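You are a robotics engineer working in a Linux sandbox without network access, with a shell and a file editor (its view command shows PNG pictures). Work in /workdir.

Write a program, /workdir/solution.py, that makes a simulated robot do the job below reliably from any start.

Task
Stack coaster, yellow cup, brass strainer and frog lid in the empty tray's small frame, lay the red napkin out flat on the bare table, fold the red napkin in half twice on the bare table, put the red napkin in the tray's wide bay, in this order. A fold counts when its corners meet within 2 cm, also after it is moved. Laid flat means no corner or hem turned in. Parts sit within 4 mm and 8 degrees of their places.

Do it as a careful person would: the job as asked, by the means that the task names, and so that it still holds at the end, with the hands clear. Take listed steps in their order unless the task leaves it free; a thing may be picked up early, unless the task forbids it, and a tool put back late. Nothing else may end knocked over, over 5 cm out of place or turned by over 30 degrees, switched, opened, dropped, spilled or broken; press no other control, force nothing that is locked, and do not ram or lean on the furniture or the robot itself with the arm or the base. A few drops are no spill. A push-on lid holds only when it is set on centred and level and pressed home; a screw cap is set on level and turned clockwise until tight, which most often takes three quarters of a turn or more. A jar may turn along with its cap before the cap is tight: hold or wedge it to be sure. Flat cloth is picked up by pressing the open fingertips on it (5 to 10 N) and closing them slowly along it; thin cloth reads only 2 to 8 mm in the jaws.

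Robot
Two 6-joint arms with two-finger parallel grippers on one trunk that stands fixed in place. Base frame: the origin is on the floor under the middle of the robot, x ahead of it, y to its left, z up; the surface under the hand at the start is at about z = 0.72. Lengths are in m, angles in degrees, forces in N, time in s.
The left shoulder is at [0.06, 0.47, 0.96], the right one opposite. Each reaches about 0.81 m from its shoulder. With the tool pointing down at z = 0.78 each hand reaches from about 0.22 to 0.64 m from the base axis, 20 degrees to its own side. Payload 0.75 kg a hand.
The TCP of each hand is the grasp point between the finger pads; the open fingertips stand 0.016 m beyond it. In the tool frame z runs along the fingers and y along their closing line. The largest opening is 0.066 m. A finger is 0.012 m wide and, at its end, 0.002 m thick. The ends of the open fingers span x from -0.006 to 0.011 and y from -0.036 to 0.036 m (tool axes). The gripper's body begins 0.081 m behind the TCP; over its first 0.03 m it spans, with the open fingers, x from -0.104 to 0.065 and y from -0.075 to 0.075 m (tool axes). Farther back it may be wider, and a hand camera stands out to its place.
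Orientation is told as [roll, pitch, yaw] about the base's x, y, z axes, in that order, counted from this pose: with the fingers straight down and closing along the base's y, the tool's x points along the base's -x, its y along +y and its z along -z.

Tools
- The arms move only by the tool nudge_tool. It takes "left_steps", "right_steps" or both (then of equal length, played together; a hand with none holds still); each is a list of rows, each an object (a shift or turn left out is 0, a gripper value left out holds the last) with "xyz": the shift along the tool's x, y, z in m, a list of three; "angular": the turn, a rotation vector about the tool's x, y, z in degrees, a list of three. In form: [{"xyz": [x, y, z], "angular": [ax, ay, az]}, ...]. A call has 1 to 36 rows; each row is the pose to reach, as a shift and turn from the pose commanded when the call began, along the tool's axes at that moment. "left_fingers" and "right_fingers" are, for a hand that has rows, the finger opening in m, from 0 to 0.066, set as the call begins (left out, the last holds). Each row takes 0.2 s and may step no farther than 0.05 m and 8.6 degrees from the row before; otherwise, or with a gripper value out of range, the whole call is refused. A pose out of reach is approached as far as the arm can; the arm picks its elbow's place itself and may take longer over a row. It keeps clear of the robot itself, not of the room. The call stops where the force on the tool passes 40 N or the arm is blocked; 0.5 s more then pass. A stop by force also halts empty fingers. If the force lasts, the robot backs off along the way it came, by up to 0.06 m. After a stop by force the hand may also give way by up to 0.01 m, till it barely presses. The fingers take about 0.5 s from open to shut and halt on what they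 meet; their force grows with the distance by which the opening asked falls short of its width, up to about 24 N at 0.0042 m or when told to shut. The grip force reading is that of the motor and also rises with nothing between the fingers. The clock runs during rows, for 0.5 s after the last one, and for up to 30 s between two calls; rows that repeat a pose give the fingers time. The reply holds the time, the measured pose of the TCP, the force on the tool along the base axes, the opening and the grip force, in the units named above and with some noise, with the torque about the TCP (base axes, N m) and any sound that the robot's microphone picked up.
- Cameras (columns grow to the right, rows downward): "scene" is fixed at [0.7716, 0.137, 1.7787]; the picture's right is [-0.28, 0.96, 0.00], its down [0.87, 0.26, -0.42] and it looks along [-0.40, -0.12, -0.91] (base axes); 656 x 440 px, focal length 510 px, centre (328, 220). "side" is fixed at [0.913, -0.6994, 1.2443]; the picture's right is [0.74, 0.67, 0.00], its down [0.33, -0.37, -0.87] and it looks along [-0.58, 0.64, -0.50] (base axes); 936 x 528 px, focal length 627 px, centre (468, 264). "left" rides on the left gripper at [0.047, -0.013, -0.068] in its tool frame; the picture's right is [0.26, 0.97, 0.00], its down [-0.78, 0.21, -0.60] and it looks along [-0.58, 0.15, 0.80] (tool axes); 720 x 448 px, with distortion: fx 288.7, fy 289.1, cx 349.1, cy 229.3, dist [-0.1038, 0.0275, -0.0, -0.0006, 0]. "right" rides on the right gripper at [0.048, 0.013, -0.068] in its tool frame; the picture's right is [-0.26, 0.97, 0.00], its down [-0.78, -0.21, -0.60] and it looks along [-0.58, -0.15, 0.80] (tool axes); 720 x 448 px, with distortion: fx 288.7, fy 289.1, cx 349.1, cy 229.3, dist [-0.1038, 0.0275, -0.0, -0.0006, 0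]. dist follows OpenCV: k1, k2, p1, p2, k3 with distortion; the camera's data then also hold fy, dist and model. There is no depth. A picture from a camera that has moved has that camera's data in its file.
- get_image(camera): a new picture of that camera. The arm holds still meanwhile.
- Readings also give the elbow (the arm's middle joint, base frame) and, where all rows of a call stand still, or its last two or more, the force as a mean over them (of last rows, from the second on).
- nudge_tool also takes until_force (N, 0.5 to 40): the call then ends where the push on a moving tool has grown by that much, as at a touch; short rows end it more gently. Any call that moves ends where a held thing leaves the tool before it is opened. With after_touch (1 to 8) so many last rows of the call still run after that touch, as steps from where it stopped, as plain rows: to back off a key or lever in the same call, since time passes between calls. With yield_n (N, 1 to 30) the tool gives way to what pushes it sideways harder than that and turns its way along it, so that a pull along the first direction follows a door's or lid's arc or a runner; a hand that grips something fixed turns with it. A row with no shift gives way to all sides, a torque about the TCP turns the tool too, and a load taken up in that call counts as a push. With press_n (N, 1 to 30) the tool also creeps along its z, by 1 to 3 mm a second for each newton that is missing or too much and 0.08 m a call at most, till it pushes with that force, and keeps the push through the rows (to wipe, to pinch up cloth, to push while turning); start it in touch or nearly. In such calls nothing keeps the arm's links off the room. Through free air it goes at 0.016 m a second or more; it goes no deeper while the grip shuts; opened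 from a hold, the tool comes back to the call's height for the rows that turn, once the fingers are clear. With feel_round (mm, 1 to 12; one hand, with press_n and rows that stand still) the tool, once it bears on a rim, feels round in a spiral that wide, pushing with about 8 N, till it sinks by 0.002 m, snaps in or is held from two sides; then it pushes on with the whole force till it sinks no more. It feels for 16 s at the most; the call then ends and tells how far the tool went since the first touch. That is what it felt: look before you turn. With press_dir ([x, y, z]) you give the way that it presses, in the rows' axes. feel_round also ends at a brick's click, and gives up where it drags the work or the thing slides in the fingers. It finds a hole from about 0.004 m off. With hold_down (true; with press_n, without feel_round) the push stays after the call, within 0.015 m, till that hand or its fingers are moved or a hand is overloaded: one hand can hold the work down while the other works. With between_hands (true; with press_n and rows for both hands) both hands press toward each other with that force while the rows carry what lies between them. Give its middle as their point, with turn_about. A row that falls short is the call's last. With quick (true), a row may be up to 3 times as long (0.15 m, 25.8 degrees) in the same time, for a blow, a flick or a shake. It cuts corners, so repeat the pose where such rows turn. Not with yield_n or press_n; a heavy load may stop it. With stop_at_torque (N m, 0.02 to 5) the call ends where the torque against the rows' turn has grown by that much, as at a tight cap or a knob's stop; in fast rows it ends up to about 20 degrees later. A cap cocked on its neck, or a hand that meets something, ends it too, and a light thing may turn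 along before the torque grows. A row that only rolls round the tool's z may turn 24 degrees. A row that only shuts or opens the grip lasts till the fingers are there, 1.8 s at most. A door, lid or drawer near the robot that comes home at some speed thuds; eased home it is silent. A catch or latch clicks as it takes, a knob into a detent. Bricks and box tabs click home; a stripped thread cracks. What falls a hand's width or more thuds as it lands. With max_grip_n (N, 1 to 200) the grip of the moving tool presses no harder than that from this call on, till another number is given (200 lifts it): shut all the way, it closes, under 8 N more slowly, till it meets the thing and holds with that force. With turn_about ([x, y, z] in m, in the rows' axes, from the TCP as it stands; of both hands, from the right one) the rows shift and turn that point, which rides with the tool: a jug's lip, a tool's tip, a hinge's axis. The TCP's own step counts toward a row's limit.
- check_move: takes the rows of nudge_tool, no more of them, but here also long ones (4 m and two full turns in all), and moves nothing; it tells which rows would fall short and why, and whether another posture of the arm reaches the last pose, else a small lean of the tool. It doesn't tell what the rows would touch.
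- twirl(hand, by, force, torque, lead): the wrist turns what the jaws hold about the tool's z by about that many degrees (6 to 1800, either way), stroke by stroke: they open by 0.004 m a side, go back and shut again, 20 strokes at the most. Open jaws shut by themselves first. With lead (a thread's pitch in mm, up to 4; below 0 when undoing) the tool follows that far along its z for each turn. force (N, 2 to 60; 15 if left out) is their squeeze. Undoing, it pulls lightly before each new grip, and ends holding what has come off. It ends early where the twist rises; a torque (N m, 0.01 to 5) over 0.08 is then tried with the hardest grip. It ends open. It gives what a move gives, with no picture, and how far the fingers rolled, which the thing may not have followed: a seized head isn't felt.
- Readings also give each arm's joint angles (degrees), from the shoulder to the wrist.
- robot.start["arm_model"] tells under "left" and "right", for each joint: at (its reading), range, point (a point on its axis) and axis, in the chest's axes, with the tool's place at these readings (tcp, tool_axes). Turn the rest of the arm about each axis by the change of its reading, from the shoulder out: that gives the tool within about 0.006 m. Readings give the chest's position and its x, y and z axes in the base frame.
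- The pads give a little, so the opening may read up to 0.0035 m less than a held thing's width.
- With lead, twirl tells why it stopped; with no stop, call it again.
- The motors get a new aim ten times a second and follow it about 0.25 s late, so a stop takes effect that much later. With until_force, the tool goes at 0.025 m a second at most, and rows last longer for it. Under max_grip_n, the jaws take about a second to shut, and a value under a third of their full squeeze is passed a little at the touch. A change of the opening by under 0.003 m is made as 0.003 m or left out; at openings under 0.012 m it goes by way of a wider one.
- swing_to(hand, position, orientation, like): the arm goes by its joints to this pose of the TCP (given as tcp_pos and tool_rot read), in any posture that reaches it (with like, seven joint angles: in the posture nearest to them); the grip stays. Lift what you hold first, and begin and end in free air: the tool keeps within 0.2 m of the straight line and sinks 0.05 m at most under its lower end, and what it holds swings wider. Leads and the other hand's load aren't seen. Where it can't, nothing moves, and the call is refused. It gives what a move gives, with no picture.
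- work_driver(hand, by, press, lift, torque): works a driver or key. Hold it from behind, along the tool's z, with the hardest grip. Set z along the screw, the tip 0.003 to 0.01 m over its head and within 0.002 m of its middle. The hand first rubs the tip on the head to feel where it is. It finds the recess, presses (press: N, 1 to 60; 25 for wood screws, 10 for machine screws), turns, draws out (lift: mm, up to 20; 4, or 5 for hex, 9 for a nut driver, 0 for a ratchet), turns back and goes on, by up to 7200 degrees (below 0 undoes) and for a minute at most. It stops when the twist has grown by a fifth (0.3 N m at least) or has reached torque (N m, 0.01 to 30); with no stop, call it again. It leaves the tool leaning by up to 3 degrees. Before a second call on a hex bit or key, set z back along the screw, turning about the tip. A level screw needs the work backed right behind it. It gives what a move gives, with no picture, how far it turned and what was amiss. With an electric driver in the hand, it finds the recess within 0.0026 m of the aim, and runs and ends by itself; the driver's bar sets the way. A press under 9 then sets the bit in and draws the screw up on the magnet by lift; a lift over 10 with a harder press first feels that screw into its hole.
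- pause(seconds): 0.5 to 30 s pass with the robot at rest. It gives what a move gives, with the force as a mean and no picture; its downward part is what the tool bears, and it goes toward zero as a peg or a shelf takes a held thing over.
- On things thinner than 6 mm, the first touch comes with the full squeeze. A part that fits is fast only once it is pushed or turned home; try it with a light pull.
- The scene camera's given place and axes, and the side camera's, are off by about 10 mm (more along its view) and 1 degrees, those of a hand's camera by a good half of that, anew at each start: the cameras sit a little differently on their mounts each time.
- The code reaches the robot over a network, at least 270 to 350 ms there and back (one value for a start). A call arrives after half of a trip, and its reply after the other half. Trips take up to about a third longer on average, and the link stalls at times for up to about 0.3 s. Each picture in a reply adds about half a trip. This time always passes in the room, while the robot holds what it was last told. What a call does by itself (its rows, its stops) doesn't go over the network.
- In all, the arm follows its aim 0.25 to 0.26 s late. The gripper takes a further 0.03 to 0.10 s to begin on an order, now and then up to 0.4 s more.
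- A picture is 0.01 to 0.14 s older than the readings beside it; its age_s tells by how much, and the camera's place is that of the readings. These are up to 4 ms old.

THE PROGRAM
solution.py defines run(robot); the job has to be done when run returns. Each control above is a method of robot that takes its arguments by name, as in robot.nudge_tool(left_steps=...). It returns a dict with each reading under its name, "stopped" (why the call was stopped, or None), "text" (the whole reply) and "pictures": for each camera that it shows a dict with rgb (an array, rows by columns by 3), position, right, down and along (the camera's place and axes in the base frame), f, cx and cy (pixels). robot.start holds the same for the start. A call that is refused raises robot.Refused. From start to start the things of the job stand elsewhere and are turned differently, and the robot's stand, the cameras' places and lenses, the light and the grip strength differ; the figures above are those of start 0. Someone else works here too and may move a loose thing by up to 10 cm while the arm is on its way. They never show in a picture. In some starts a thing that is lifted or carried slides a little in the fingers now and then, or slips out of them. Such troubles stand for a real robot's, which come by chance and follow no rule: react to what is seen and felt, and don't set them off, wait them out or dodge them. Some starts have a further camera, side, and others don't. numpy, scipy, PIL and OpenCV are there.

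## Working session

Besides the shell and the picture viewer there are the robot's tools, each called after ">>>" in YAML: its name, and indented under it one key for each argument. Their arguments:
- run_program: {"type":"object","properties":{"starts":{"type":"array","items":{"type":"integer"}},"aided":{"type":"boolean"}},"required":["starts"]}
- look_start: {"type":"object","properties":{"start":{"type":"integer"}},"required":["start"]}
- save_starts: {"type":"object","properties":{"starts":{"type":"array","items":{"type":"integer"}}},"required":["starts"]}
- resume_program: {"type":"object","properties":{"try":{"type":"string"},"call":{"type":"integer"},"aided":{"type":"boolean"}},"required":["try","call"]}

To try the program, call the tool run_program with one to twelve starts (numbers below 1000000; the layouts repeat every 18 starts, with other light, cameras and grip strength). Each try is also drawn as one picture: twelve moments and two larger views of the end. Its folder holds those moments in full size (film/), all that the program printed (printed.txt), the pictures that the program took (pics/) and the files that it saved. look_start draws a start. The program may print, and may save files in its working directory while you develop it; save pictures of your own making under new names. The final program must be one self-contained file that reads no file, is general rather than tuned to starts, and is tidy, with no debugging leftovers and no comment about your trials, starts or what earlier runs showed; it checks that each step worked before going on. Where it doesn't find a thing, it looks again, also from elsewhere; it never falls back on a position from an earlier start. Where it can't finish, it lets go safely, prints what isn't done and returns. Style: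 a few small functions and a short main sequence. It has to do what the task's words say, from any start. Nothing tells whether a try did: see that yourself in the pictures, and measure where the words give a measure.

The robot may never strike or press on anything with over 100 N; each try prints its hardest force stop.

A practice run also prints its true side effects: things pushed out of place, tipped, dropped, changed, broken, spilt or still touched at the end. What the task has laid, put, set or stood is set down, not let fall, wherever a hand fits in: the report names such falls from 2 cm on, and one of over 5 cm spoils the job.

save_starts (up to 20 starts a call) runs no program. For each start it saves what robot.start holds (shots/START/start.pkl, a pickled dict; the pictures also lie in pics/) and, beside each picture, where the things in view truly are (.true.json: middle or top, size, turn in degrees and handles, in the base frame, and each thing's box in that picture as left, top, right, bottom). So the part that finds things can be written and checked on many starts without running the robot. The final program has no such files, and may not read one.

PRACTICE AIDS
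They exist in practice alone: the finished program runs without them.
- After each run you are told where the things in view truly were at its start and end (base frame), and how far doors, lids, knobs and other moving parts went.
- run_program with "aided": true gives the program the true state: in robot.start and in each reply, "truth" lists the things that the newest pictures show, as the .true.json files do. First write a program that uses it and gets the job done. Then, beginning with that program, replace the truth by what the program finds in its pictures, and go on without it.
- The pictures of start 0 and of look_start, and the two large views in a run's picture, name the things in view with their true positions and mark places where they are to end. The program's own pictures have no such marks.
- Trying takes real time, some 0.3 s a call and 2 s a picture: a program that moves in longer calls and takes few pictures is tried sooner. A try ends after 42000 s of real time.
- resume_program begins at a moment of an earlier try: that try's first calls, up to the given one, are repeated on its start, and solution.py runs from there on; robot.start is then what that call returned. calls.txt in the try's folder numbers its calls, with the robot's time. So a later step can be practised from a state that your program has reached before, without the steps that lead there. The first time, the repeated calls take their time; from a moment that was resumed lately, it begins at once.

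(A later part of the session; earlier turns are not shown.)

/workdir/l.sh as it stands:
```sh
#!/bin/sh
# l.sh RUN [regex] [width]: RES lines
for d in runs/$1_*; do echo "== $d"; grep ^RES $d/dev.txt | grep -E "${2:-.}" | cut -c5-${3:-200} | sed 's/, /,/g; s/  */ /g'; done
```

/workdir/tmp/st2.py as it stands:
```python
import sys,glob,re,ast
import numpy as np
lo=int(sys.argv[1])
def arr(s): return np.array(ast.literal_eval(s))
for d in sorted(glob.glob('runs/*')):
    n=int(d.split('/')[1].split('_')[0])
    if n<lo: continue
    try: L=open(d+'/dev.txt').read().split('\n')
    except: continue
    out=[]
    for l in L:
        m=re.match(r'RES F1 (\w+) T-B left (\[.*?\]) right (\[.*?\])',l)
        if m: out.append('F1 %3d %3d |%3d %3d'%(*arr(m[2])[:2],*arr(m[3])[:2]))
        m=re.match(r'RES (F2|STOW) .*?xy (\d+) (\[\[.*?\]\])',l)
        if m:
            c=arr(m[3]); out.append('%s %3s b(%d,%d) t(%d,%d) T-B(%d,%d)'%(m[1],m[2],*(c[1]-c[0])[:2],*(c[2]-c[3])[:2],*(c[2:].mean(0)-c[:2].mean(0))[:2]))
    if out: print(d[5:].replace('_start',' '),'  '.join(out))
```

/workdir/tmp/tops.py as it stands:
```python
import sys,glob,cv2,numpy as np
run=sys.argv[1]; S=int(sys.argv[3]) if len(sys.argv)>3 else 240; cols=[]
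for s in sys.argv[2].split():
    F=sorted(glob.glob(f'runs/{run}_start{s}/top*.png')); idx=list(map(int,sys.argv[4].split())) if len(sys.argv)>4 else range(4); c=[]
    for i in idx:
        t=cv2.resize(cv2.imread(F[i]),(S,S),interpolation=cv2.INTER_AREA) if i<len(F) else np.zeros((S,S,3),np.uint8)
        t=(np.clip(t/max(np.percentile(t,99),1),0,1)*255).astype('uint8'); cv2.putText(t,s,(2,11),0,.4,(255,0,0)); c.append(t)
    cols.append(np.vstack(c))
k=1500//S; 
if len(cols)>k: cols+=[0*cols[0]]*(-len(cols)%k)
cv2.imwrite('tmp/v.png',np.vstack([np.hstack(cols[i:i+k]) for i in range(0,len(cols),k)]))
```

>>> run_program:
  starts: [186,187,188,189,190,191,192,193,194,195,196,197]
  aided: true

```text
start 186: the program ran to its end; ended at 754 s after 392 calls; force stops 0; side effects: none; picture: runs/217_start186/film.png
truly, at the start (base frame, m): wooden coaster middle [0.521, 0.301, 0.728], turned -104.0 degrees; yellow guest cup middle [0.517, 0.064, 0.745], turned 151.0 degrees; brass strainer middle [0.365, 0.107, 0.736], turned -150.0 degrees; frog lid middle [0.296, 0.016, 0.737], turned 139.0 degrees; red napkin middle [0.418, -0.284, 0.738], its own corners [[0.331, -0.224, 0.749], [0.35, -0.361, 0.748], [0.507, -0.345, 0.725], [0.477, -0.197, 0.73]], 31% lying open; bare table top [0.443, 0.04, 0.72], turned -90.0 degrees; tray's wide bay top [0.335, 0.364, 0.726], turned -90.0 degrees; guest tray middle [0.335, 0.32, 0.728], turned -90.0 degrees; bamboo dish middle [0.421, -0.285, 0.731], turned -80.0 degrees; spare wooden slat middle [0.642, 0.385, 0.886], turned -90.0 degrees; white tea cup middle [0.652, 0.458, 0.872], turned 145.0 degrees; white-rimmed tasting cup middle [0.745, 0.153, 0.754], turned -160.0 degrees; box lid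 middle [0.57, -0.53, 0.806], turned -85.0 degrees; purple-banded tea cup middle [0.615, 0.535, 0.876], turned 171.0 degrees
truly, at the end (base frame, m): wooden coaster middle [0.336, 0.224, 0.734], turned -90.0 degrees; yellow guest cup middle [0.335, 0.224, 0.765], turned 124.0 degrees; brass strainer middle [0.336, 0.223, 0.784], turned -142.0 degrees; frog lid middle [0.335, 0.223, 0.811], turned -160.0 degrees; red napkin middle [0.339, 0.365, 0.734], its own corners [[0.409, 0.433, 0.729], [0.405, 0.432, 0.727], [0.4, 0.43, 0.733], [0.388, 0.422, 0.729]], 25% lying open; bare table top [0.443, 0.04, 0.72], turned -90.0 degrees; tray's wide bay top [0.335, 0.363, 0.726], turned -90.0 degrees; guest tray middle [0.335, 0.319, 0.728], turned -90.0 degrees; bamboo dish middle [0.421, -0.285, 0.731], turned -80.0 degrees
truly, parts that move: tea scale tare button slides from 0 (shut) to 2 (open) mm: -0 at the start, -0 to -0 on the way, -0 at the end

start 187: the program ran to its end; ended at 766 s after 404 calls; force stops 0; side effects: none; picture: runs/217_start187/film.png
truly, at the start (base frame, m): wooden coaster middle [0.594, 0.277, 0.728], turned -64.0 degrees; yellow guest cup middle [0.617, 0.148, 0.745], turned 167.0 degrees; brass strainer middle [0.501, 0.061, 0.736], turned 85.0 degrees; frog lid middle [0.324, 0.02, 0.737], turned 76.0 degrees; red napkin middle [0.499, -0.266, 0.738], its own corners [[0.482, -0.162, 0.749], [0.396, -0.269, 0.748], [0.516, -0.373, 0.725], [0.603, -0.25, 0.73]], 31% lying open; bare table top [0.493, 0.04, 0.72], turned -90.0 degrees; tray's wide bay top [0.385, 0.364, 0.726], turned -90.0 degrees; bamboo dish middle [0.5, -0.269, 0.731], turned -127.0 degrees; guest tray middle [0.385, 0.32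, 0.728], turned -90.0 degrees; spare wooden slat middle [0.692, 0.385, 0.886], turned -90.0 degrees
truly, at the end (base frame, m): wooden coaster middle [0.386, 0.224, 0.734], turned 90.0 degrees; yellow guest cup middle [0.386, 0.223, 0.765], turned 114.0 degrees; brass strainer middle [0.384, 0.223, 0.784], turned 93.0 degrees; frog lid middle [0.383, 0.224, 0.811], turned 132.0 degrees; red napkin middle [0.372, 0.021, 0.728], its own corners [[0.276, 0.168, 0.745], [0.438, 0.018, 0.721], [0.287, -0.119, 0.721], [0.501, 0.036, 0.723]], 43% lying open; bare table top [0.493, 0.04, 0.72], turned -90.0 degrees; tray's wide bay top [0.385, 0.362, 0.726], turned -90.0 degrees; guest tray middle [0.385, 0.318, 0.728], turned -90.0 degrees; bamboo dish middle [0.5, -0.269, 0.731], turned -127.0 degrees
truly, parts that move: tea scale tare button slides from 0 (shut) to 2 (open) mm: -0 at the start, -0 to -0 on the way, -0 at the end

start 188: the program ran to its end; ended at 738 s after 392 calls; force stops 0; side effects: none; picture: runs/217_start188/film.png
truly, at the start (base frame, m): wooden coaster middle [0.657, 0.248, 0.728], turned 128.0 degrees; yellow guest cup middle [0.572, 0.064, 0.745], turned -69.0 degrees; brass strainer middle [0.431, 0.086, 0.736], turned 15.0 degrees; frog lid middle [0.372, -0.037, 0.737], turned 28.0 degrees; red napkin middle [0.461, -0.353, 0.738], its own corners [[0.388, -0.277, 0.749], [0.378, -0.414, 0.748], [0.536, -0.43, 0.725], [0.537, -0.28, 0.73]], 31% lying open; bare table top [0.493, 0.04, 0.72], turned -90.0 degrees; tray's wide bay top [0.385, 0.364, 0.726], turned -90.0 degrees; bamboo dish middle [0.464, -0.354, 0.731], turned -92.0 degrees; koi mug middle [0.752, 0.574, 0.896], turned 145.0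 degrees; carved tea cup middle [0.832, 0.666, 0.886], turned -166.0 degrees
truly, at the end (base frame, m): wooden coaster middle [0.386, 0.225, 0.734], turned -90.0 degrees; yellow guest cup middle [0.386, 0.225, 0.765], turned -106.0 degrees; brass strainer middle [0.385, 0.226, 0.784], turned 24.0 degrees; frog lid middle [0.385, 0.227, 0.811], turned 80.0 degrees; red napkin middle [0.402, 0.351, 0.734], its own corners [[0.46, 0.428, 0.73], [0.444, 0.43, 0.727], [0.431, 0.435, 0.727], [0.428, 0.431, 0.727]], 26% lying open; bare table top [0.493, 0.04, 0.72], turned -90.0 degrees; tray's wide bay top [0.385, 0.364, 0.726], turned -90.0 degrees; guest tray middle [0.385, 0.32, 0.728], turned -90.0 degrees; bamboo dish middle [0.464, -0.354, 0.731], turned -92.0 degrees
truly, parts that move: tea scale tare button slides from 0 (shut) to 2 (open) mm: -0 at the start, -0 to -0 on the way, -0 at the end

start 189: the program ran to its end; ended at 929 s after 483 calls; force stops 1, the hardest at 40 N; side effects: none; picture: runs/217_start189/film.png
truly, at the start (base frame, m): wooden coaster middle [0.688, 0.188, 0.728], turned -2.0 degrees; yellow guest cup middle [0.61, -0.067, 0.745], turned -25.0 degrees; brass strainer middle [0.486, -0.085, 0.736], turned -78.0 degrees; frog lid middle [0.357, -0.051, 0.737], turned 148.0 degrees; red napkin middle [0.455, -0.385, 0.738], its own corners [[0.391, -0.301, 0.749], [0.366, -0.436, 0.748], [0.521, -0.471, 0.725], [0.539, -0.322, 0.73]], 32% lying open; bare table top [0.493, -0.06, 0.72], turned -90.0 degrees; tray's wide bay top [0.385, 0.264, 0.726], turned -90.0 degrees; guest tray middle [0.385, 0.22, 0.728], turned -90.0 degrees; spare wooden slat middle [0.691, 0.285, 0.886], turned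 -90.0 degrees; bamboo dish middle [0.458, -0.387, 0.731], turned -98.0 degrees; white tea cup middle [0.702, 0.358, 0.872], turned 145.0 degrees; white-rimmed tasting cup middle [0.795, 0.053, 0.754], turned -160.0 degrees
truly, at the end (base frame, m): wooden coaster middle [0.386, 0.124, 0.734], turned 90.0 degrees; yellow guest cup middle [0.385, 0.124, 0.765], turned 1.0 degrees; brass strainer middle [0.384, 0.126, 0.784], turned -90.0 degrees; frog lid middle [0.385, 0.127, 0.811], turned 100.0 degrees; red napkin middle [0.385, 0.245, 0.735], its own corners [[0.433, 0.333, 0.744], [0.459, 0.321, 0.727], [0.452, 0.314, 0.728], [0.385, 0.254, 0.733]], 28% lying open; bare table top [0.493, -0.06, 0.72], turned -90.0 degrees; tray's wide bay top [0.385, 0.264, 0.726], turned -90.0 degrees; guest tray middle [0.385, 0.22, 0.728], turned -90.0 degrees; bamboo dish middle [0.475, -0.393, 0.731], turned -96.0 degrees
truly, parts that move: tea scale tare button slides from 0 (shut) to 2 (open) mm: -0 at the start, -0 to -0 on the way, -0 at the end

start 190: the program ran to its end; ended at 674 s after 372 calls; force stops 0; side effects: none; picture: runs/217_start190/film.png
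truly, at the start (base frame, m): wooden coaster middle [0.609, 0.16, 0.728], turned -112.0 degrees; yellow guest cup middle [0.548, 0.054, 0.745], turned -56.0 degrees; brass strainer middle [0.45, -0.07, 0.736], turned -137.0 degrees; frog lid middle [0.358, -0.062, 0.737], turned 112.0 degrees; red napkin middle [0.439, -0.402, 0.738], its own corners [[0.39, -0.308, 0.749], [0.342, -0.437, 0.748], [0.489, -0.497, 0.725], [0.532, -0.353, 0.73]], 31% lying open; bare table top [0.493, -0.06, 0.72], turned -90.0 degrees; tray's wide bay top [0.385, 0.264, 0.726], turned -90.0 degrees; bamboo dish middle [0.441, -0.403, 0.731], turned -108.0 degrees; guest tray middle [0.385, 0.22, 0.728], turned -90.0 degrees; spare wooden slat middle [0.691, 0.285, 0.886], turned -90.0 degrees; box lid middle [0.62, -0.63, 0.806], turned -85.0 degrees; gift box middle [0.62, -0.63, 0.768], turned -85.0 degrees
truly, at the end (base frame, m): wooden coaster middle [0.384, 0.127, 0.734], turned -90.0 degrees; yellow guest cup middle [0.383, 0.127, 0.765], turned -89.0 degrees; brass strainer middle [0.385, 0.127, 0.784], turned -120.0 degrees; frog lid middle [0.385, 0.126, 0.811], turned 66.0 degrees; red napkin middle [0.388, 0.26, 0.733], its own corners [[0.453, 0.329, 0.728], [0.449, 0.326, 0.727], [0.461, 0.311, 0.734], [0.46, 0.316, 0.733]], 25% lying open; bare table top [0.493, -0.06, 0.72], turned -90.0 degrees; tray's wide bay top [0.385, 0.264, 0.726], turned -90.0 degrees; guest tray middle [0.385, 0.22, 0.728], turned -90.0 degrees; bamboo dish middle [0.441, -0.403, 0.731], turned -108.0 degrees

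start 191: the program ran to its end; ended at 743 s after 402 calls; force stops 0; side effects: none; picture: runs/217_start191/film.png
truly, at the start (base frame, m): wooden coaster middle [0.56, 0.356, 0.728], turned -164.0 degrees; yellow guest cup middle [0.623, 0.191, 0.745], turned 65.0 degrees; brass strainer middle [0.452, 0.204, 0.736], turned 111.0 degrees; frog lid middle [0.376, 0.208, 0.737], turned -87.0 degrees; red napkin middle [0.473, -0.171, 0.738], its own corners [[0.427, -0.076, 0.749], [0.376, -0.204, 0.748], [0.52, -0.268, 0.725], [0.568, -0.125, 0.73]], 31% lying open; bare table top [0.493, 0.14, 0.72], turned -90.0 degrees; tray's wide bay top [0.385, 0.464, 0.726], turned -90.0 degrees; bamboo dish middle [0.475, -0.173, 0.731], turned -110.0 degrees; guest tray middle [0.385, 0.42, 0.728], turned -90.0 degrees
truly, at the end (base frame, m): wooden coaster middle [0.384, 0.324, 0.734], turned -90.0 degrees; yellow guest cup middle [0.384, 0.323, 0.765], turned 32.0 degrees; brass strainer middle [0.385, 0.323, 0.784], turned 119.0 degrees; frog lid middle [0.385, 0.323, 0.811], turned -52.0 degrees; red napkin middle [0.398, 0.453, 0.738], its own corners [[0.455, 0.525, 0.727], [0.455, 0.517, 0.727], [0.413, 0.342, 0.748], [0.468, 0.445, 0.733]], 29% lying open; bare table top [0.493, 0.14, 0.72], turned -90.0 degrees; tray's wide bay top [0.385, 0.463, 0.726], turned -90.0 degrees; guest tray middle [0.385, 0.419, 0.728], turned -90.0 degrees; bamboo dish middle [0.477, -0.173, 0.731], turned -110.0 degrees
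truly, parts that move: tea scale tare button slides from 0 (shut) to 2 (open) mm: -0 at the start, -0 to -0 on the way, -0 at the end

start 192: the program ran to its end; ended at 531 s after 272 calls; force stops 0; side effects: none; picture: runs/217_start192/film.png
truly, at the start (base frame, m): wooden coaster middle [0.642, 0.348, 0.728], turned 148.0 degrees; yellow guest cup middle [0.649, 0.216, 0.745], turned 34.0 degrees; brass strainer middle [0.412, 0.226, 0.736], turned 47.0 degrees; frog lid middle [0.557, 0.168, 0.737], turned 86.0 degrees; red napkin middle [0.606, -0.19, 0.738], its own corners [[0.508, -0.15, 0.749], [0.556, -0.28, 0.748], [0.706, -0.231, 0.725], [0.646, -0.093, 0.73]], 32% lying open; bare table top [0.593, 0.14, 0.72], turned -90.0 degrees; tray's wide bay top [0.485, 0.464, 0.726], turned -90.0 degrees; guest tray middle [0.485, 0.42, 0.728], turned -90.0 degrees; spare wooden slat middle [0.791, 0.485, 0.886], turned -90.0 degrees; white tea cup middle [0.802, 0.558, 0.872], turned 145.0 degrees; purple-banded tea cup middle [0.765, 0.635, 0.876], turned 171.0 degrees
truly, at the end (base frame, m): wooden coaster middle [0.484, 0.327, 0.734], turned -91.0 degrees; yellow guest cup middle [0.483, 0.328, 0.765], turned 8.0 degrees; brass strainer middle [0.483, 0.329, 0.784], turned 63.0 degrees; frog lid middle [0.483, 0.328, 0.811], turned 109.0 degrees; red napkin middle [0.491, 0.082, 0.728], its own corners [[0.657, 0.125, 0.733], [0.404, 0.216, 0.721], [0.4, 0.015, 0.723], [0.527, -0.057, 0.721]], 60% lying open; bare table top [0.593, 0.14, 0.72], turned -90.0 degrees; tray's wide bay top [0.484, 0.466, 0.726], turned -90.0 degrees; bamboo dish middle [0.609, -0.19, 0.731], turned -68.0 degrees; guest tray middle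 [0.484, 0.422, 0.728], turned -90.0 degrees
truly, parts that move: tea scale tare button slides from 0 (shut) to 2 (open) mm: -0 at the start, -0 to -0 on the way, -0 at the end

start 193: the program ran to its end; ended at 826 s after 446 calls; force stops 0; side effects: none; picture: runs/217_start193/film.png
truly, at the start (base frame, m): wooden coaster middle [0.427, 0.164, 0.728], turned 154.0 degrees; yellow guest cup middle [0.625, 0.213, 0.745], turned 80.0 degrees; brass strainer middle [0.518, 0.205, 0.736], turned 169.0 degrees; frog lid middle [0.614, 0.354, 0.737], turned -107.0 degrees; red napkin middle [0.493, -0.187, 0.738], its own corners [[0.414, -0.117, 0.749], [0.416, -0.255, 0.748], [0.574, -0.259, 0.725], [0.563, -0.108, 0.73]], 31% lying open; bare table top [0.493, 0.14, 0.72], turned -90.0 degrees; tray's wide bay top [0.385, 0.464, 0.726], turned -90.0 degrees; bamboo dish middle [0.496, -0.188, 0.731], turned -87.0 degrees; guest tray middle [0.385, 0.42, 0.728], turned -90.0 degrees
truly, at the end (base frame, m): wooden coaster middle [0.385, 0.324, 0.734], turned -90.0 degrees; yellow guest cup middle [0.384, 0.323, 0.765], turned 40.0 degrees; brass strainer middle [0.384, 0.323, 0.784], turned -166.0 degrees; frog lid middle [0.385, 0.324, 0.811], turned -40.0 degrees; red napkin middle [0.378, 0.398, 0.756], its own corners [[0.402, 0.333, 0.744], [0.296, 0.353, 0.726], [0.339, 0.392, 0.73], [0.396, 0.521, 0.737]], 32% lying open; bare table top [0.493, 0.14, 0.72], turned -90.0 degrees; tray's wide bay top [0.385, 0.464, 0.726], turned -90.0 degrees; guest tray middle [0.385, 0.42, 0.728], turned -90.0 degrees; bamboo dish middle [0.496, -0.19, 0.731], turned -87.0 degrees
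truly, parts that move: tea scale tare button slides from 0 (shut) to 2 (open) mm: -0 at the start, -0 to -0 on the way, -0 at the end

start 194: the program ran to its end; ended at 618 s after 327 calls; force stops 0; side effects: none; picture: runs/217_start194/film.png
truly, at the start (base frame, m): wooden coaster middle [0.545, 0.385, 0.728], turned -138.0 degrees; yellow guest cup middle [0.568, 0.152, 0.745], turned 175.0 degrees; brass strainer middle [0.452, 0.167, 0.736], turned -127.0 degrees; frog lid middle [0.362, 0.115, 0.737], turned -78.0 degrees; red napkin middle [0.384, -0.202, 0.738], its own corners [[0.315, -0.122, 0.749], [0.299, -0.259, 0.748], [0.456, -0.283, 0.725], [0.464, -0.133, 0.73]], 31% lying open; bare table top [0.493, 0.14, 0.72], turned -90.0 degrees; tray's wide bay top [0.385, 0.464, 0.726], turned -90.0 degrees; guest tray middle [0.385, 0.42, 0.728], turned -90.0 degrees; spare wooden slat middle [0.691, 0.485, 0.886], turned -90.0 degrees; bamboo dish middle [0.387, -0.203, 0.731], turned -94.0 degrees; white tea cup middle [0.702, 0.558, 0.872], turned 145.0 degrees; purple-banded tea cup middle [0.665, 0.635, 0.876], turned 171.0 degrees; white-rimmed tasting cup middle [0.795, 0.253, 0.754], turned -160.0 degrees; two-frog rock figurine middle [0.781, 0.523, 0.823], turned -90.0 degrees; wide white-rimmed tea cup middle [0.76, 0.582, 0.838], turned -176.0 degrees
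truly, at the end (base frame, m): wooden coaster middle [0.383, 0.325, 0.734], turned -90.0 degrees; yellow guest cup middle [0.384, 0.324, 0.765], turned 143.0 degrees; brass strainer middle [0.383, 0.324, 0.784], turned -112.0 degrees; frog lid middle [0.382, 0.325, 0.811], turned -32.0 degrees; red napkin middle [0.39, 0.456, 0.732], its own corners [[0.46, 0.53, 0.733], [0.453, 0.528, 0.729], [0.436, 0.519, 0.739], [0.442, 0.521, 0.737]], 27% lying open; bare table top [0.493, 0.14, 0.72], turned -90.0 degrees; tray's wide bay top [0.385, 0.464, 0.726], turned -90.0 degrees; bamboo dish middle [0.408, -0.247, 0.731], turned -82.0 degrees; guest tray middle [0.385, 0.42, 0.728], turned -90.0 degrees
truly, parts that move: tea scale tare button slides from 0 (shut) to 2 (open) mm: -0 at the start, -0 to -0 on the way, -0 at the end

start 195: the program ran to its end; ended at 736 s after 397 calls; force stops 0; side effects: none; picture: runs/217_start195/film.png
truly, at the start (base frame, m): wooden coaster middle [0.642, 0.343, 0.728], turned 5.0 degrees; yellow guest cup middle [0.613, 0.081, 0.745], turned -7.0 degrees; brass strainer middle [0.471, 0.174, 0.736], turned 147.0 degrees; frog lid middle [0.515, 0.046, 0.737], turned 133.0 degrees; red napkin middle [0.484, -0.222, 0.738], its own corners [[0.421, -0.137, 0.749], [0.394, -0.272, 0.748], [0.549, -0.308, 0.725], [0.568, -0.159, 0.73]], 31% lying open; bare table top [0.543, 0.09, 0.72], turned -90.0 degrees; tray's wide bay top [0.435, 0.414, 0.726], turned -90.0 degrees; bamboo dish middle [0.486, -0.223, 0.731], turned -99.0 degrees; guest tray middle [0.435, 0.37, 0.728], turned -90.0 degrees
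truly, at the end (base frame, m): wooden coaster middle [0.433, 0.276, 0.734], turned 90.0 degrees; yellow guest cup middle [0.433, 0.277, 0.765], turned 39.0 degrees; brass strainer middle [0.432, 0.276, 0.784], turned 156.0 degrees; frog lid middle [0.433, 0.275, 0.811], turned -172.0 degrees; red napkin middle [0.413, 0.336, 0.749], its own corners [[0.458, 0.258, 0.808], [0.437, 0.248, 0.827], [0.484, 0.456, 0.728], [0.503, 0.437, 0.727]], 30% lying open; bare table top [0.543, 0.09, 0.72], turned -90.0 degrees; tray's wide bay top [0.435, 0.414, 0.726], turned -90.0 degrees; guest tray middle [0.435, 0.37, 0.728], turned -90.0 degrees; bamboo dish middle [0.512, -0.197, 0.731], turned -111.0 degrees
truly, parts that move: tea scale tare button slides from 0 (shut) to 2 (open) mm: -0 at the start, -0 to -0 on the way, -0 at the end

start 196: the program ran to its end; ended at 651 s after 361 calls; force stops 0; side effects: none; picture: runs/217_start196/film.png
truly, at the start (base frame, m): wooden coaster middle [0.504, 0.226, 0.728], turned 80.0 degrees; yellow guest cup middle [0.518, -0.031, 0.745], turned -127.0 degrees; brass strainer middle [0.461, 0.059, 0.736], turned -8.0 degrees; frog lid middle [0.292, 0.017, 0.737], turned 68.0 degrees; red napkin middle [0.444, -0.344, 0.738], its own corners [[0.369, -0.27, 0.749], [0.364, -0.408, 0.748], [0.522, -0.419, 0.725], [0.518, -0.268, 0.73]], 31% lying open; bare table top [0.443, -0.01, 0.72], turned -90.0 degrees; tray's wide bay top [0.335, 0.314, 0.726], turned -90.0 degrees; guest tray middle [0.335, 0.27, 0.728], turned -90.0 degrees; bamboo dish middle [0.447, -0.345, 0.731], turned -90.0 degrees; spare wooden slat middle [0.641, 0.335, 0.886], turned -90.0 degrees
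truly, at the end (base frame, m): wooden coaster middle [0.334, 0.176, 0.734], turned 90.0 degrees; yellow guest cup middle [0.334, 0.177, 0.765], turned -77.0 degrees; brass strainer middle [0.334, 0.178, 0.784], turned -18.0 degrees; frog lid middle [0.334, 0.177, 0.811], turned 45.0 degrees; red napkin middle [0.344, 0.315, 0.731], its own corners [[0.407, 0.39, 0.733], [0.41, 0.376, 0.727], [0.409, 0.38, 0.732], [0.376, 0.343, 0.728]], 25% lying open; bare table top [0.443, -0.01, 0.72], turned -90.0 degrees; tray's wide bay top [0.335, 0.314, 0.726], turned -90.0 degrees; guest tray middle [0.335, 0.27, 0.728], turned -90.0 degrees; bamboo dish middle [0.447, -0.345, 0.731], turned -90.0 degrees
truly, parts that move: tea scale tare button slides from 0 (shut) to 2 (open) mm: -0 at the start, -0 to -0 on the way, -0 at the end

start 197: the program ran to its end; ended at 519 s after 273 calls; force stops 1, the hardest at 49 N; side effects: none; picture: runs/217_start197/film.png
truly, at the start (base frame, m): wooden coaster middle [0.534, 0.303, 0.728], turned 107.0 degrees; yellow guest cup middle [0.534, 0.176, 0.745], turned 163.0 degrees; brass strainer middle [0.458, 0.067, 0.736], turned 55.0 degrees; frog lid middle [0.287, 0.162, 0.737], turned -83.0 degrees; red napkin middle [0.323, -0.311, 0.738], its own corners [[0.264, -0.223, 0.749], [0.231, -0.357, 0.748], [0.383, -0.4, 0.725], [0.41, -0.252, 0.73]], 31% lying open; bare table top [0.443, 0.09, 0.72], turned -90.0 degrees; tray's wide bay top [0.335, 0.414, 0.726], turned -90.0 degrees; spare wooden slat middle [0.642, 0.435, 0.886], turned -90.0 degrees; guest tray middle [0.335, 0.37, 0.728], turned -90.0 degrees; bamboo dish middle [0.325, -0.312, 0.731], turned -102.0 degrees; white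 tea cup middle [0.652, 0.508, 0.872], turned 145.0 degrees; purple-banded tea cup middle [0.615, 0.585, 0.876], turned 171.0 degrees; white-rimmed tasting cup middle [0.745, 0.203, 0.754], turned -160.0 degrees; koi mug middle [0.702, 0.624, 0.896], turned 145.0 degrees
truly, at the end (base frame, m): wooden coaster middle [0.335, 0.276, 0.734], turned 90.0 degrees; yellow guest cup middle [0.335, 0.275, 0.765], turned 159.0 degrees; brass strainer middle [0.334, 0.275, 0.784], turned 90.0 degrees; frog lid middle [0.334, 0.276, 0.811], turned -6.0 degrees; red napkin middle [0.376, -0.068, 0.73], its own corners [[0.545, -0.004, 0.725], [0.267, 0.031, 0.724], [0.229, -0.066, 0.726], [0.404, -0.207, 0.721]], 62% lying open; bare table top [0.443, 0.09, 0.72], turned -90.0 degrees; tray's wide bay top [0.335, 0.413, 0.726], turned -90.0 degrees; bamboo dish middle [0.283, -0.122, 0.731], turned -119.0 degrees; guest tray middle [0.335, 0.369, 0.728], turned -90.0 degrees; box lid middle [0.57, -0.48, 0.806], turned -85.0 degrees; gift box middle [0.57, -0.48, 0.768], turned -85.0 degrees; tea serving jug middle [0.763, -0.219, 0.764], turned -130.0 degrees; black tasting cup middle [0.774, -0.08, 0.756], turned 125.0 degrees; moss-glazed tasting cup middle [0.749, 0.019, 0.754], turned 150.0 degrees; wooden tea tray middle [0.765, 0.065, 0.73], turned -91.0 degrees
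```

```bash
cd /workdir; python3 tmp/st2.py 217; ./l.sh 217 '^RES +(P |sweep|straight|laid|tow|Trouble|Error)' 130
```

```text
217 186 F1   5   9 | 10  13  F2  24 b(8,1) t(-25,0) T-B(-5,-5)  STOW  23 b(3,1) t(-12,-8) T-B(-13,-6)
217 188 F1   1   0 |  7  14  F2  17 b(6,6) t(-17,2) T-B(0,0)  STOW  32 b(16,-2) t(-3,-4) T-B(-22,4)
217 189 F1 -11  21 |  6  24  F2  61 b(-14,17) t(-57,-24) T-B(-5,-33)  STOW  99 b(-26,12) t(-67,-60) T-B(-27,-43)
217 190 F1   5   7 |  6   9  F2  16 b(5,6) t(-4,2) T-B(11,-2)  STOW  19 b(4,3) t(-1,5) T-B(9,-15)
217 191 F1   3  17 | 15  25  F2  88 b(5,18) t(10,26) T-B(9,-66)  STOW 187 b(0,8) t(55,103) T-B(-14,-127)
217 193 F1   3  22 | 25  22  F2  32 b(4,18) t(7,-18) T-B(-18,7)  STOW 195 b(106,-20) t(57,129) T-B(18,113)
217 194 F1  13  12 |  7  16  F2  15 b(13,8) t(-2,2) T-B(-3,-4)  STOW  26 b(7,2) t(6,2) T-B(-17,-10)
217 195 F1  -6  14 | 17  33  F2  25 b(-4,17) t(10,-11) T-B(-8,-11)  STOW 213 b(21,10) t(19,-19) T-B(46,193)
217 196 F1   2  15 |-18  38  F2  49 b(3,16) t(-30,-37) T-B(-8,-16)  STOW  56 b(-3,14) t(-33,-37) T-B(-16,-21)
== runs/217_start186
P {'lay': 8,'pics': 0,'tilt': 6,'br': 0.015}
 sweep True r 0.0014 hd-265 t10>95 [-4,3,-2] [[5,-4,-11]]
 straight ([-49,-18],10,-15,89) [259] 0.0014
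 sweep True l 0.0019 hd-15 t0>0 [-3,-3,2] [[15,0,-1]]
laid [1,2,3,0] [266,265,271,273] [370,390] [2,8,4,3] (0.93,0.733)
 tow [405,-39] [0,-27] [[470,16],[463,14],[474,11],[449,10]]
== runs/217_start187
P {'lay': 8,'pics': 0,'tilt': 6,'br': 0.015}
 sweep True r 0.0016 hd-243 t10>117 [0,0,-2] [[8,-3,-2]]
 straight None [124] 0.0014
 sweep True r 0.0018 hd24 t10>24 [-1,0,-2] [[-42,9,6]]
 straight ([0,0],-61,-61,78) [108] 0.0018
 sweep True l 0.0014 hd-61 t5>-61 [-12,-5,-1] [[5,0,-22]]
 sweep True r 0.0017 hd14 t10>14 [-1,1,-3] []
 straight ([0,0],-52,-52,57) [119] 0.0017
 sweep True l 0.0022 hd-52 t10>-52 [-4,-4,-1] [[18,-1,-23]]
 sweep True r 0.0016 hd48 t10>48 [-2,-2,-3] []
 straight ([0,0],-25,-25,99) [71] 0.0016
 sweep True l 0.002 hd-25 t15>-25 [-4,-4,-1] [[23,-1,-17]]
 sweep True r 0.0014 hd79 t10>79 [4,-3,-3] [[5,0,-2]]
 straight ([0,0],-35,-35,98) [64] 0.0014
 sweep True l 0.0019 hd-35 t10>-35 [-4,-4,-1] [[16,-1,-19]]
 sweep True r 0.0014 hd45 t10>45 [-1,-1,-3] [[5,1,-9]]
 straight ([0,0],-42,-42,75) [184] 0.0014
 sweep True l 0.0019 hd-42 t10>-42 [-1,-1,-1] [[15,0,-16]]
 sweep True r 0.0014 hd24 t10>24 [-1,-2,-3] [[5,2,-3]]
 straight ([0,0],-44,-44,23) [198] 0.0014
 sweep True l 0.0019 hd-44 t10>-44 [8,2,0] [[22,-3,-25]]
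Trouble the napkin does not lie flat
== runs/217_start188
P {'lay': 8,'pics': 0,'tilt': 6,'br': 0.018}
 sweep True r 0.0015 hd-263 t10>97 [1,-2,-2] [[10,2,-2]]
 straight ([-44,-25],25,-6,91) [258] 0.0015
 sweep True l 0.0017 hd-11 t25>-11 [2,1,-1] [[19,-5,-17]]
laid [1,2,3,0] [270,271,264,274] [376,387] [7,4,8,6] (0.94,0.732)
 tow [413,-48] [0,-21] [[484,27],[478,21],[489,24],[471,26]]
== runs/217_start189
P {'lay': 8,'pics': 0,'tilt': 6,'br': 0.018}
 sweep True r 0.0015 hd-265 t10>95 [-3,0,-2] [[11,-4,-2]]
 straight None [226] 0.0013
 tow [293,-132] [20,35] [[423,-1],[285,-70],[373,-323],[446,-102]]
 tow [370,-286] [-35,-20] [[441,-17],[262,-76],[336,-343],[441,-127]]
 tow [291,-96] [20,35] [[462,-13],[287,-30],[305,-307],[441,-127]]
 sweep True r 0.0017 hd65 t0>0 [-4,2,0] [[6,-3,0]]
 straight ([0,0],-50,-50,90) [270] 0.0017
 sweep True l 0.0019 hd-50 t30>-50 [-1,-2,-2] [[16,-6,-9]]
laid [1,2,3,0] [266,253,272,271] [370,381] [6,1,6,5] (0.92,0.734)
 tow [362,-50] [0,-117] [[421,-60],[437,-77],[452,-90],[394,-114]]
== runs/217_start190
P {'lay': 8,'pics': 0,'tilt': 6,'br': 0.018}
 sweep True r 0.0015 hd-248 t10>112 [1,-1,-1] [[2,2,-10]]
 straight ([-37,-20],25,-8,90) [253] 0.0015
 sweep True l 0.0021 hd-23 t30>-23 [-1,-2,1] [[22,-7,-9]]
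laid [1,2,3,0] [266,268,269,273] [377,384] [3,8,1,8] (0.94,0.73)
 tow [386,-51] [0,-104] [[458,-58],[452,-63],[468,-66],[465,-63]]
== runs/217_start191
P {'lay': 8,'pics': 0,'tilt': 6,'br': 0.015}
 sweep True r 0.0013 hd-257 t35>103 [3,-3,-2] [[4,-2,-11]]
 straight ([-45,-30],32,-3,88) [253] 0.0013
 sweep True l 0.002 hd-3 t30>-3 [-2,-3,1] [[18,2,-13]]
laid [1,2,3,0] [267,263,269,269] [368,387] [13,8,4,5] (0.92,0.738)
 tow [399,71] [0,-31] [[490,113],[485,94],[492,25],[503,50]]
Trouble the napkin has come unfolded
== runs/217_start192
P {'lay': 8,'pics': 0,'tilt': 6,'br': 0.015}
 tow [604,56] [-139,-80] [[532,266],[321,98],[486,-72],[615,144]]
 tow [360,100] [69,40] [[549,266],[379,150],[468,-64],[616,145]]
 sweep True r 0.0014 hd86 t10>86 [2,1,-1] [[9,-3,-2]]
 straight ([-55,-2],-12,-36,95) [257] 0.0014
 tow [354,126] [69,40] [[605,215],[408,201],[342,-46],[609,0]]
 tow [366,-19] [35,20] [[616,214],[407,204],[385,-26],[606,-3]]
 tow [564,5] [-69,-40] [[641,115],[413,211],[330,-20],[527,-56]]
 tow [359,5] [69,40] [[660,122],[407,213],[403,12],[530,-60]]
Trouble the napkin does not lie flat
== runs/217_start193
P {'lay': 8,'pics': 0,'tilt': 6,'br': 0.018}
 sweep True r 0.0022 hd-265 t50>95 [-1,3,-1] [[14,0,-7]]
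 straight None [224] 0.0022
 sweep True r 0.0018 hd-258 t15>102 [2,-4,-2] [[14,-1,-4]]
 straight ([0,0],3,3,90) [253] 0.0018
 sweep True l 0.002 hd3 t35>3 [0,-1,-2] [[18,3,-16]]
laid [1,2,3,0] [267,261,264,278] [373,384] [6,5,1,2] (0.93,0.732)
Trouble the napkin has come unfolded
== runs/217_start194
P {'lay': 8,'pics': 0,'tilt': 6,'br': 0.015}
 sweep True r 0.0012 hd-253 t30>107 [0,-1,-1] [[5,-2,-10]]
 straight ([-33,-36],23,8,89) [246] 0.0012
 sweep True l 0.0018 hd8 t25>8 [-1,0,0] [[15,0,-3]]
laid [1,2,3,0] [266,261,271,270] [365,389] [1,9,1,3] (0.93,0.733)
== runs/217_start195
P {'lay': 8,'pics': 0,'tilt': 6,'br': 0.018}
 sweep True r 0.002 hd-256 t30>104 [1,-2,-2] [[14,1,-17]]
 straight ([-28,-16],-7,-19,92) [251] 0.0018
 sweep True l 0.0018 hd-19 t30>-19 [-1,-5,-3] [[22,-6,-11]]
laid [1,2,3,0] [266,265,266,268] [367,386] [5,10,8,5] (0.91,0.732)
Trouble the napkin has come unfolded
== runs/217_start196
P {'lay': 8,'pics': 0,'tilt': 6,'br': 0.018}
 sweep True r 0.0014 hd-253 t10>107 [0,0,-1] [[4,-5,-11]]
 straight ([-35,-16],16,-9,89) [256] 0.0014
 sweep True l 0.0017 hd-9 t25>-9 [0,1,0] [[13,2,-18]]
laid [1,2,3,0] [274,266,248,253] [342,391] [7,8,29,6] (0.95,0.749)
 tow [389,-67] [0,-58] [[454,-20],[452,-36],[459,-27],[430,-64]]
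== runs/217_start197
P {'lay': 8,'pics': 0,'tilt': 6,'br': 0.015}
 sweep True r 0.0014 hd87 t10>87 [-6,0,-1] [[8,-3,-1]]
 straight None [193] 0.0013
 tow [360,-210] [-20,35] [[424,122],[246,-87],[317,-214],[552,-93]]
 sweep True r 0.0014 hd66 t10>-114 [-4,1,-1] [[0,-2,0]]
 straight None [194] 0.0014
 tow [274,-294] [0,200] [[428,109],[193,-25],[272,-132],[458,-145]]
 sweep True r 0.0008 hd-238 t10>122 [-2,-2,-2] [[9,-5,-3]]
 straight ([-23,-36],77,31,86) [196] 0.0007
 tow [280,-144] [0,80] [[549,-2],[272,29],[243,-70],[427,-244]]
 tow [420,-209] [-20,35] [[549,-6],[271,29],[233,-68],[408,-209]]
Trouble the napkin does not lie flat
```

```bash
cd /workdir; python3 tmp/tops.py 217 '186 188 189 190 191 193 194 195 196' 190 '0 1 2 3'; for s in 186 188 190 194; do echo == $s; grep -E '^RES +(end|crease|pinched|slide|taken|off|carry)' runs/217_start$s/dev.txt | cut -c5-250 | sed 's/, /,/g'; done
```

```text
== 186
end 1 [442,-145] 89 [[275,0,2],[284,-5,10],[13,-11,8],[-1,-1,1]]
 crease [-17,126]
 pinched 0.0078 hd-91 t32>-80 [-1,115,9] moved [[-7,8,1],[-1,0,0]]
 slide hd-22 t51>110 [71,53,-25] [-8,100,16] [[-3,32,6],[-6,0,1]]
 slide hd-21 t51>110 [73,52,-22] [26,99,6] [[-4,33,5],[-7,1,1]]
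 slide hd-2 t45>96 [70,42,-31] [28,20,2] [[11,26,32],[7,-7,25]]
 taken True [0.0019,0.0018] [[23,6,-25],[-13,0,-30]] [29,20,97,37]
 off [469,49] [[-4,-1,2],[4,1,9],[-24,-10,20],[-1,-66,43]] tip [-6,-49,13]
 off [470,50] [[-4,-1,1],[4,1,3],[-18,-6,4],[7,-6,7]] tip [-8,-7,17]
end -1 [473,11] -91 [[-4,10,1],[-6,3,2],[0,24,3],[-1,-1,7]]
 crease [-8,143]
 pinched 0.003 hd89 t23>72 [23,131,5] moved [[1,1,0],[1,2,0],[-1,1,0],[-7,10,0]]
 slide hd46 t60>-96 [98,45,-18] [-10,109,19] [[3,7,1],[2,0,2],[4,22,4],[-3,6,7]]
 slide hd46 t60>-96 [98,41,-13] [33,106,5] [[2,11,1],[1,4,2],[4,27,3],[-3,12,7]]
 slide hd-0 t57>-97 [79,43,-23] [35,27,3] [[13,-3,14],[12,-8,18],[14,13,20],[12,-2,26]]
 taken True [0.0026,0.0026] [[-28,8,-26],[-32,5,-30],[-12,2,-29],[-30,-1,-36]] [36,27,96,38]
 carry up 0.0026 hd-1 t30>-1 [42,-336,189] [[-29,4,-27],[-33,0,-30],[-12,-2,-28],[-28,-5,-35]]
 carry lay 0.0026 hd-0 t31>-9 [-4,-29,157] [[-29,4,-28],[-33,1,-31],[-12,-1,-29],[-29,-4,-37]]
 carry lay 0.0026 hd-1 t31>-64 [21,30,102] [[-28,3,-27],[-33,-1,-31],[-12,-3,-29],[-28,-6,-36]]
 carry lay 0.0026 hd1 t42>-72 [44,74,26] [[-27,3,-27],[-32,-2,-30],[-12,-3,-29],[-28,-6,-36]]
 off [403,433] [[-2,-1,7],[2,1,9],[-19,-11,9],[-7,-3,13]] tip [-39,-8,65]
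== 188
end 1 [437,-97] 86 [[277,5,1],[277,4,18],[13,-9,12],[-1,-3,5]]
 crease [-7,125]
 pinched 0.0074 hd-94 t22>-77 [9,114,4] moved [[-3,7,0],[-1,3,0]]
 slide hd-30 t58>92 [104,49,-39] [-7,97,20] [[11,1,10],[0,-1,5]]
 slide hd-32 t59>94 [105,49,-36] [26,101,4] [[11,2,10],[0,-1,5]]
 slide hd-4 t57>92 [91,47,-38] [28,20,3] [[15,2,26],[6,-3,25]]
 taken True [0.0018,0.002] [[0,3,-25],[-12,2,-34]] [29,20,98,34]
 off [482,45] [[-3,-2,1],[3,3,9],[-13,-34,43],[-2,-58,44]] tip [-9,-44,13]
 off [480,48] [[-3,-3,1],[3,3,5],[-9,1,4],[8,-1,2]] tip [-4,-6,18]
end -1 [487,21] -94 [[1,10,1],[-6,4,5],[-4,17,3],[-3,-1,2]]
 crease [-5,132]
 pinched 0.0029 hd85 t23>69 [26,119,2] moved [[-3,4,0],[-4,3,-1],[-6,10,-2],[-11,17,0]]
 slide hd15 t50>-112 [67,55,-3] [-9,95,16] [[15,5,1],[8,-4,6],[4,18,1],[0,6,8]]
 slide hd18 t50>-113 [67,55,5] [34,95,7] [[15,7,1],[8,-2,5],[4,22,1],[2,13,2]]
 slide hd-4 t46>-82 [75,28,-18] [38,33,1] [[20,-4,8],[20,-13,19],[10,8,24],[8,3,24]]
 taken True [0.0024,0.0028] [[-35,13,-13],[-46,4,-20],[-31,4,-33],[-33,5,-40]] [39,33,77,36]
end -1 [487,27] -97 [[1,5,1],[-6,-2,5],[-14,23,1],[-14,15,1]]
 crease [-6,139]
 pinched 0.0056 hd83 t21>66 [31,129,3] moved [[-6,11,0],[-6,10,1],[-4,18,0],[-6,11,0]]
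 slide hd-7 t52>-135 [54,77,-8] [-10,103,18] [[21,7,1],[14,-2,4],[7,33,1],[4,22,1]]
 slide hd3 t57>-137 [58,82,4] [37,104,4] [[21,7,1],[13,-1,3],[7,34,1],[4,23,1]]
 slide hd-6 t45>-106 [59,52,-6] [36,35,0] [[25,4,12],[23,-5,22],[14,21,26],[9,16,30]]
 taken True [0.0027,0.0028] [[-23,2,-19],[-30,-6,-26],[-6,-3,-36],[-10,-4,-44]] [37,35,86,36]
 carry up 0.0027 hd-6 t30>-6 [-4,-290,185] [[-24,2,-19],[-29,-8,-26],[-6,-1,-36],[-9,0,-43]]
 carry lay 0.0027 hd0 t31>-8 [-4,-32,162] [[-24,1,-19],[-29,-9,-25],[-6,-1,-35],[-9,-1,-42]]
 carry lay 0.0027 hd-0 t31>-63 [22,30,100] [[-24,-1,-19],[-29,-11,-25],[-7,-4,-35],[-9,-6,-42]]
 carry lay 0.0027 hd1 t42>-72 [43,76,27] [[-24,-1,-18],[-32,-9,-24],[-7,-5,-34],[-10,-5,-43]]
 off [459,430] [[-8,1,7],[8,-1,10],[-24,2,7],[-21,6,7]] tip [-34,-1,62]
== 190
end 1 [423,-195] 86 [[274,0,4],[282,-4,12],[6,-8,3],[-3,-2,1]]
 crease [-22,123]
 pinched 0.0078 hd-93 t47>-87 [-6,114,10] moved [[-5,5,2],[-1,2,0]]
 slide hd-48 t56>92 [95,53,-41] [-7,106,17] [[6,2,6],[0,4,1]]
 slide hd-47 t55>91 [100,51,-40] [26,106,6] [[5,2,6],[-1,4,1]]
 slide hd-4 t53>92 [84,50,-53] [28,20,3] [[14,-2,24],[5,-2,21]]
 taken True [0.0018,0.0021] [[-13,4,-27],[-12,0,-31]] [29,20,102,35]
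 off [452,43] [[-2,-3,4],[2,3,11],[-2,-55,45],[2,-63,47]] tip [1,-46,15]
 off [453,43] [[-3,-3,1],[3,3,2],[10,-1,6],[14,-3,7]] tip [1,-4,19]
end -1 [466,-68] -92 [[-4,14,1],[-10,8,2],[-5,1,6],[-2,-2,7]]
 crease [-4,144]
 pinched 0.0018 hd88 t13>57 [28,131,2] moved [[0,1,0],[0,2,0],[0,2,0],[-1,4,0]]
 slide hd38 t50>-95 [83,38,14] [-11,115,17] [[9,15,1],[4,10,2],[10,3,6],[12,1,7]]
 slide hd39 t51>-96 [76,38,25] [32,112,6] [[8,17,1],[3,11,2],[9,5,6],[11,2,7]]
 slide hd-2 t50>-79 [64,29,7] [35,25,5] [[22,3,16],[16,-1,20],[25,-8,20],[28,-9,19]]
 taken True [0.0027,0.0015] [[-24,2,-15],[-29,-1,-19],[-34,-6,-11],[-34,-12,-9]] [36,25,103,30]
 carry up 0.0027 hd-6 t38>-15 [-16,-321,181] [[-25,0,-17],[-29,-3,-21],[-34,-10,-11],[-34,-14,-9]]
 carry lay 0.0027 hd1 t30>-8 [-5,-30,158] [[-26,1,-17],[-30,-3,-21],[-36,-10,-11],[-35,-14,-9]]
 carry lay 0.0027 hd-0 t31>-64 [21,31,101] [[-25,-1,-16],[-29,-4,-21],[-35,-11,-11],[-34,-15,-9]]
 carry lay 0.0027 hd1 t42>-71 [43,73,27] [[-26,-3,-17],[-31,-4,-22],[-36,-10,-12],[-36,-14,-10]]
 off [452,339] [[-2,-2,7],[2,2,8],[9,-12,13],[10,-17,14]] tip [-34,-3,64]
== 194
end 1 [416,-26] 91 [[269,1,2],[281,-12,7],[13,-11,1],[-3,-4,1]]
 crease [-24,126]
 pinched 0.002 hd-89 t21>-73 [-5,121,6] moved [[-6,8,2],[-5,9,0]]
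 slide hd-20 t58>125 [71,66,-7] [-7,103,18] [[12,-1,4],[-3,4,1]]
 slide hd-19 t58>124 [72,65,-3] [27,103,6] [[12,0,3],[-3,5,1]]
 slide hd-0 t45>100 [68,42,-11] [32,32,0] [[18,-4,22],[7,-4,21]]
 taken True [0.0018,0.0018] [[-15,4,-31],[-17,-1,-36]] [34,32,93,39]
 off [449,51] [[-7,-4,3],[7,4,7],[-16,-44,46],[-10,-48,49]] tip [-20,-49,12]
 off [448,53] [[-7,-4,1],[7,4,2],[-5,-3,6],[-3,-5,7]] tip [-20,-6,16]
end -1 [452,51] -96 [[3,10,1],[-6,-2,2],[2,8,6],[4,6,7]]
 crease [4,138]
 pinched 0.0028 hd84 t22>67 [38,128,7] moved [[0,2,0],[0,4,3],[-1,8,0],[-6,20,1]]
 slide hd20 t58>-102 [91,51,-34] [-9,107,15] [[11,10,1],[2,-1,2],[9,14,4],[6,21,8]]
 slide hd20 t58>-102 [92,49,-30] [33,102,4] [[12,14,1],[2,4,3],[9,17,5],[6,26,7]]
 slide hd-5 t57>-102 [80,51,-31] [34,28,4] [[24,-2,11],[16,-9,21],[22,4,19],[20,13,23]]
 taken True [0.0028,0.0024] [[-28,6,-15],[-34,4,-25],[-20,-1,-19],[-12,-1,-21]] [35,28,95,35]
 carry up 0.0028 hd-6 t30>-5 [-32,-386,185] [[-29,5,-13],[-35,1,-22],[-21,-2,-16],[-12,-2,-17]]
 carry lay 0.0028 hd-1 t30>-9 [-6,-30,158] [[-25,4,-14],[-32,0,-23],[-17,-3,-18],[-8,-3,-19]]
 carry lay 0.0028 hd-0 t31>-64 [22,30,101] [[-24,3,-14],[-31,0,-23],[-17,-5,-18],[-8,-4,-19]]
 carry lay 0.0028 hd-1 t42>-73 [46,74,27] [[-20,9,-12],[-31,0,-22],[-16,-6,-16],[-8,-6,-18]]
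 off [456,526] [[-4,-1,9],[4,1,13],[-15,-8,17],[-21,-10,19]] tip [-36,-3,62]
```

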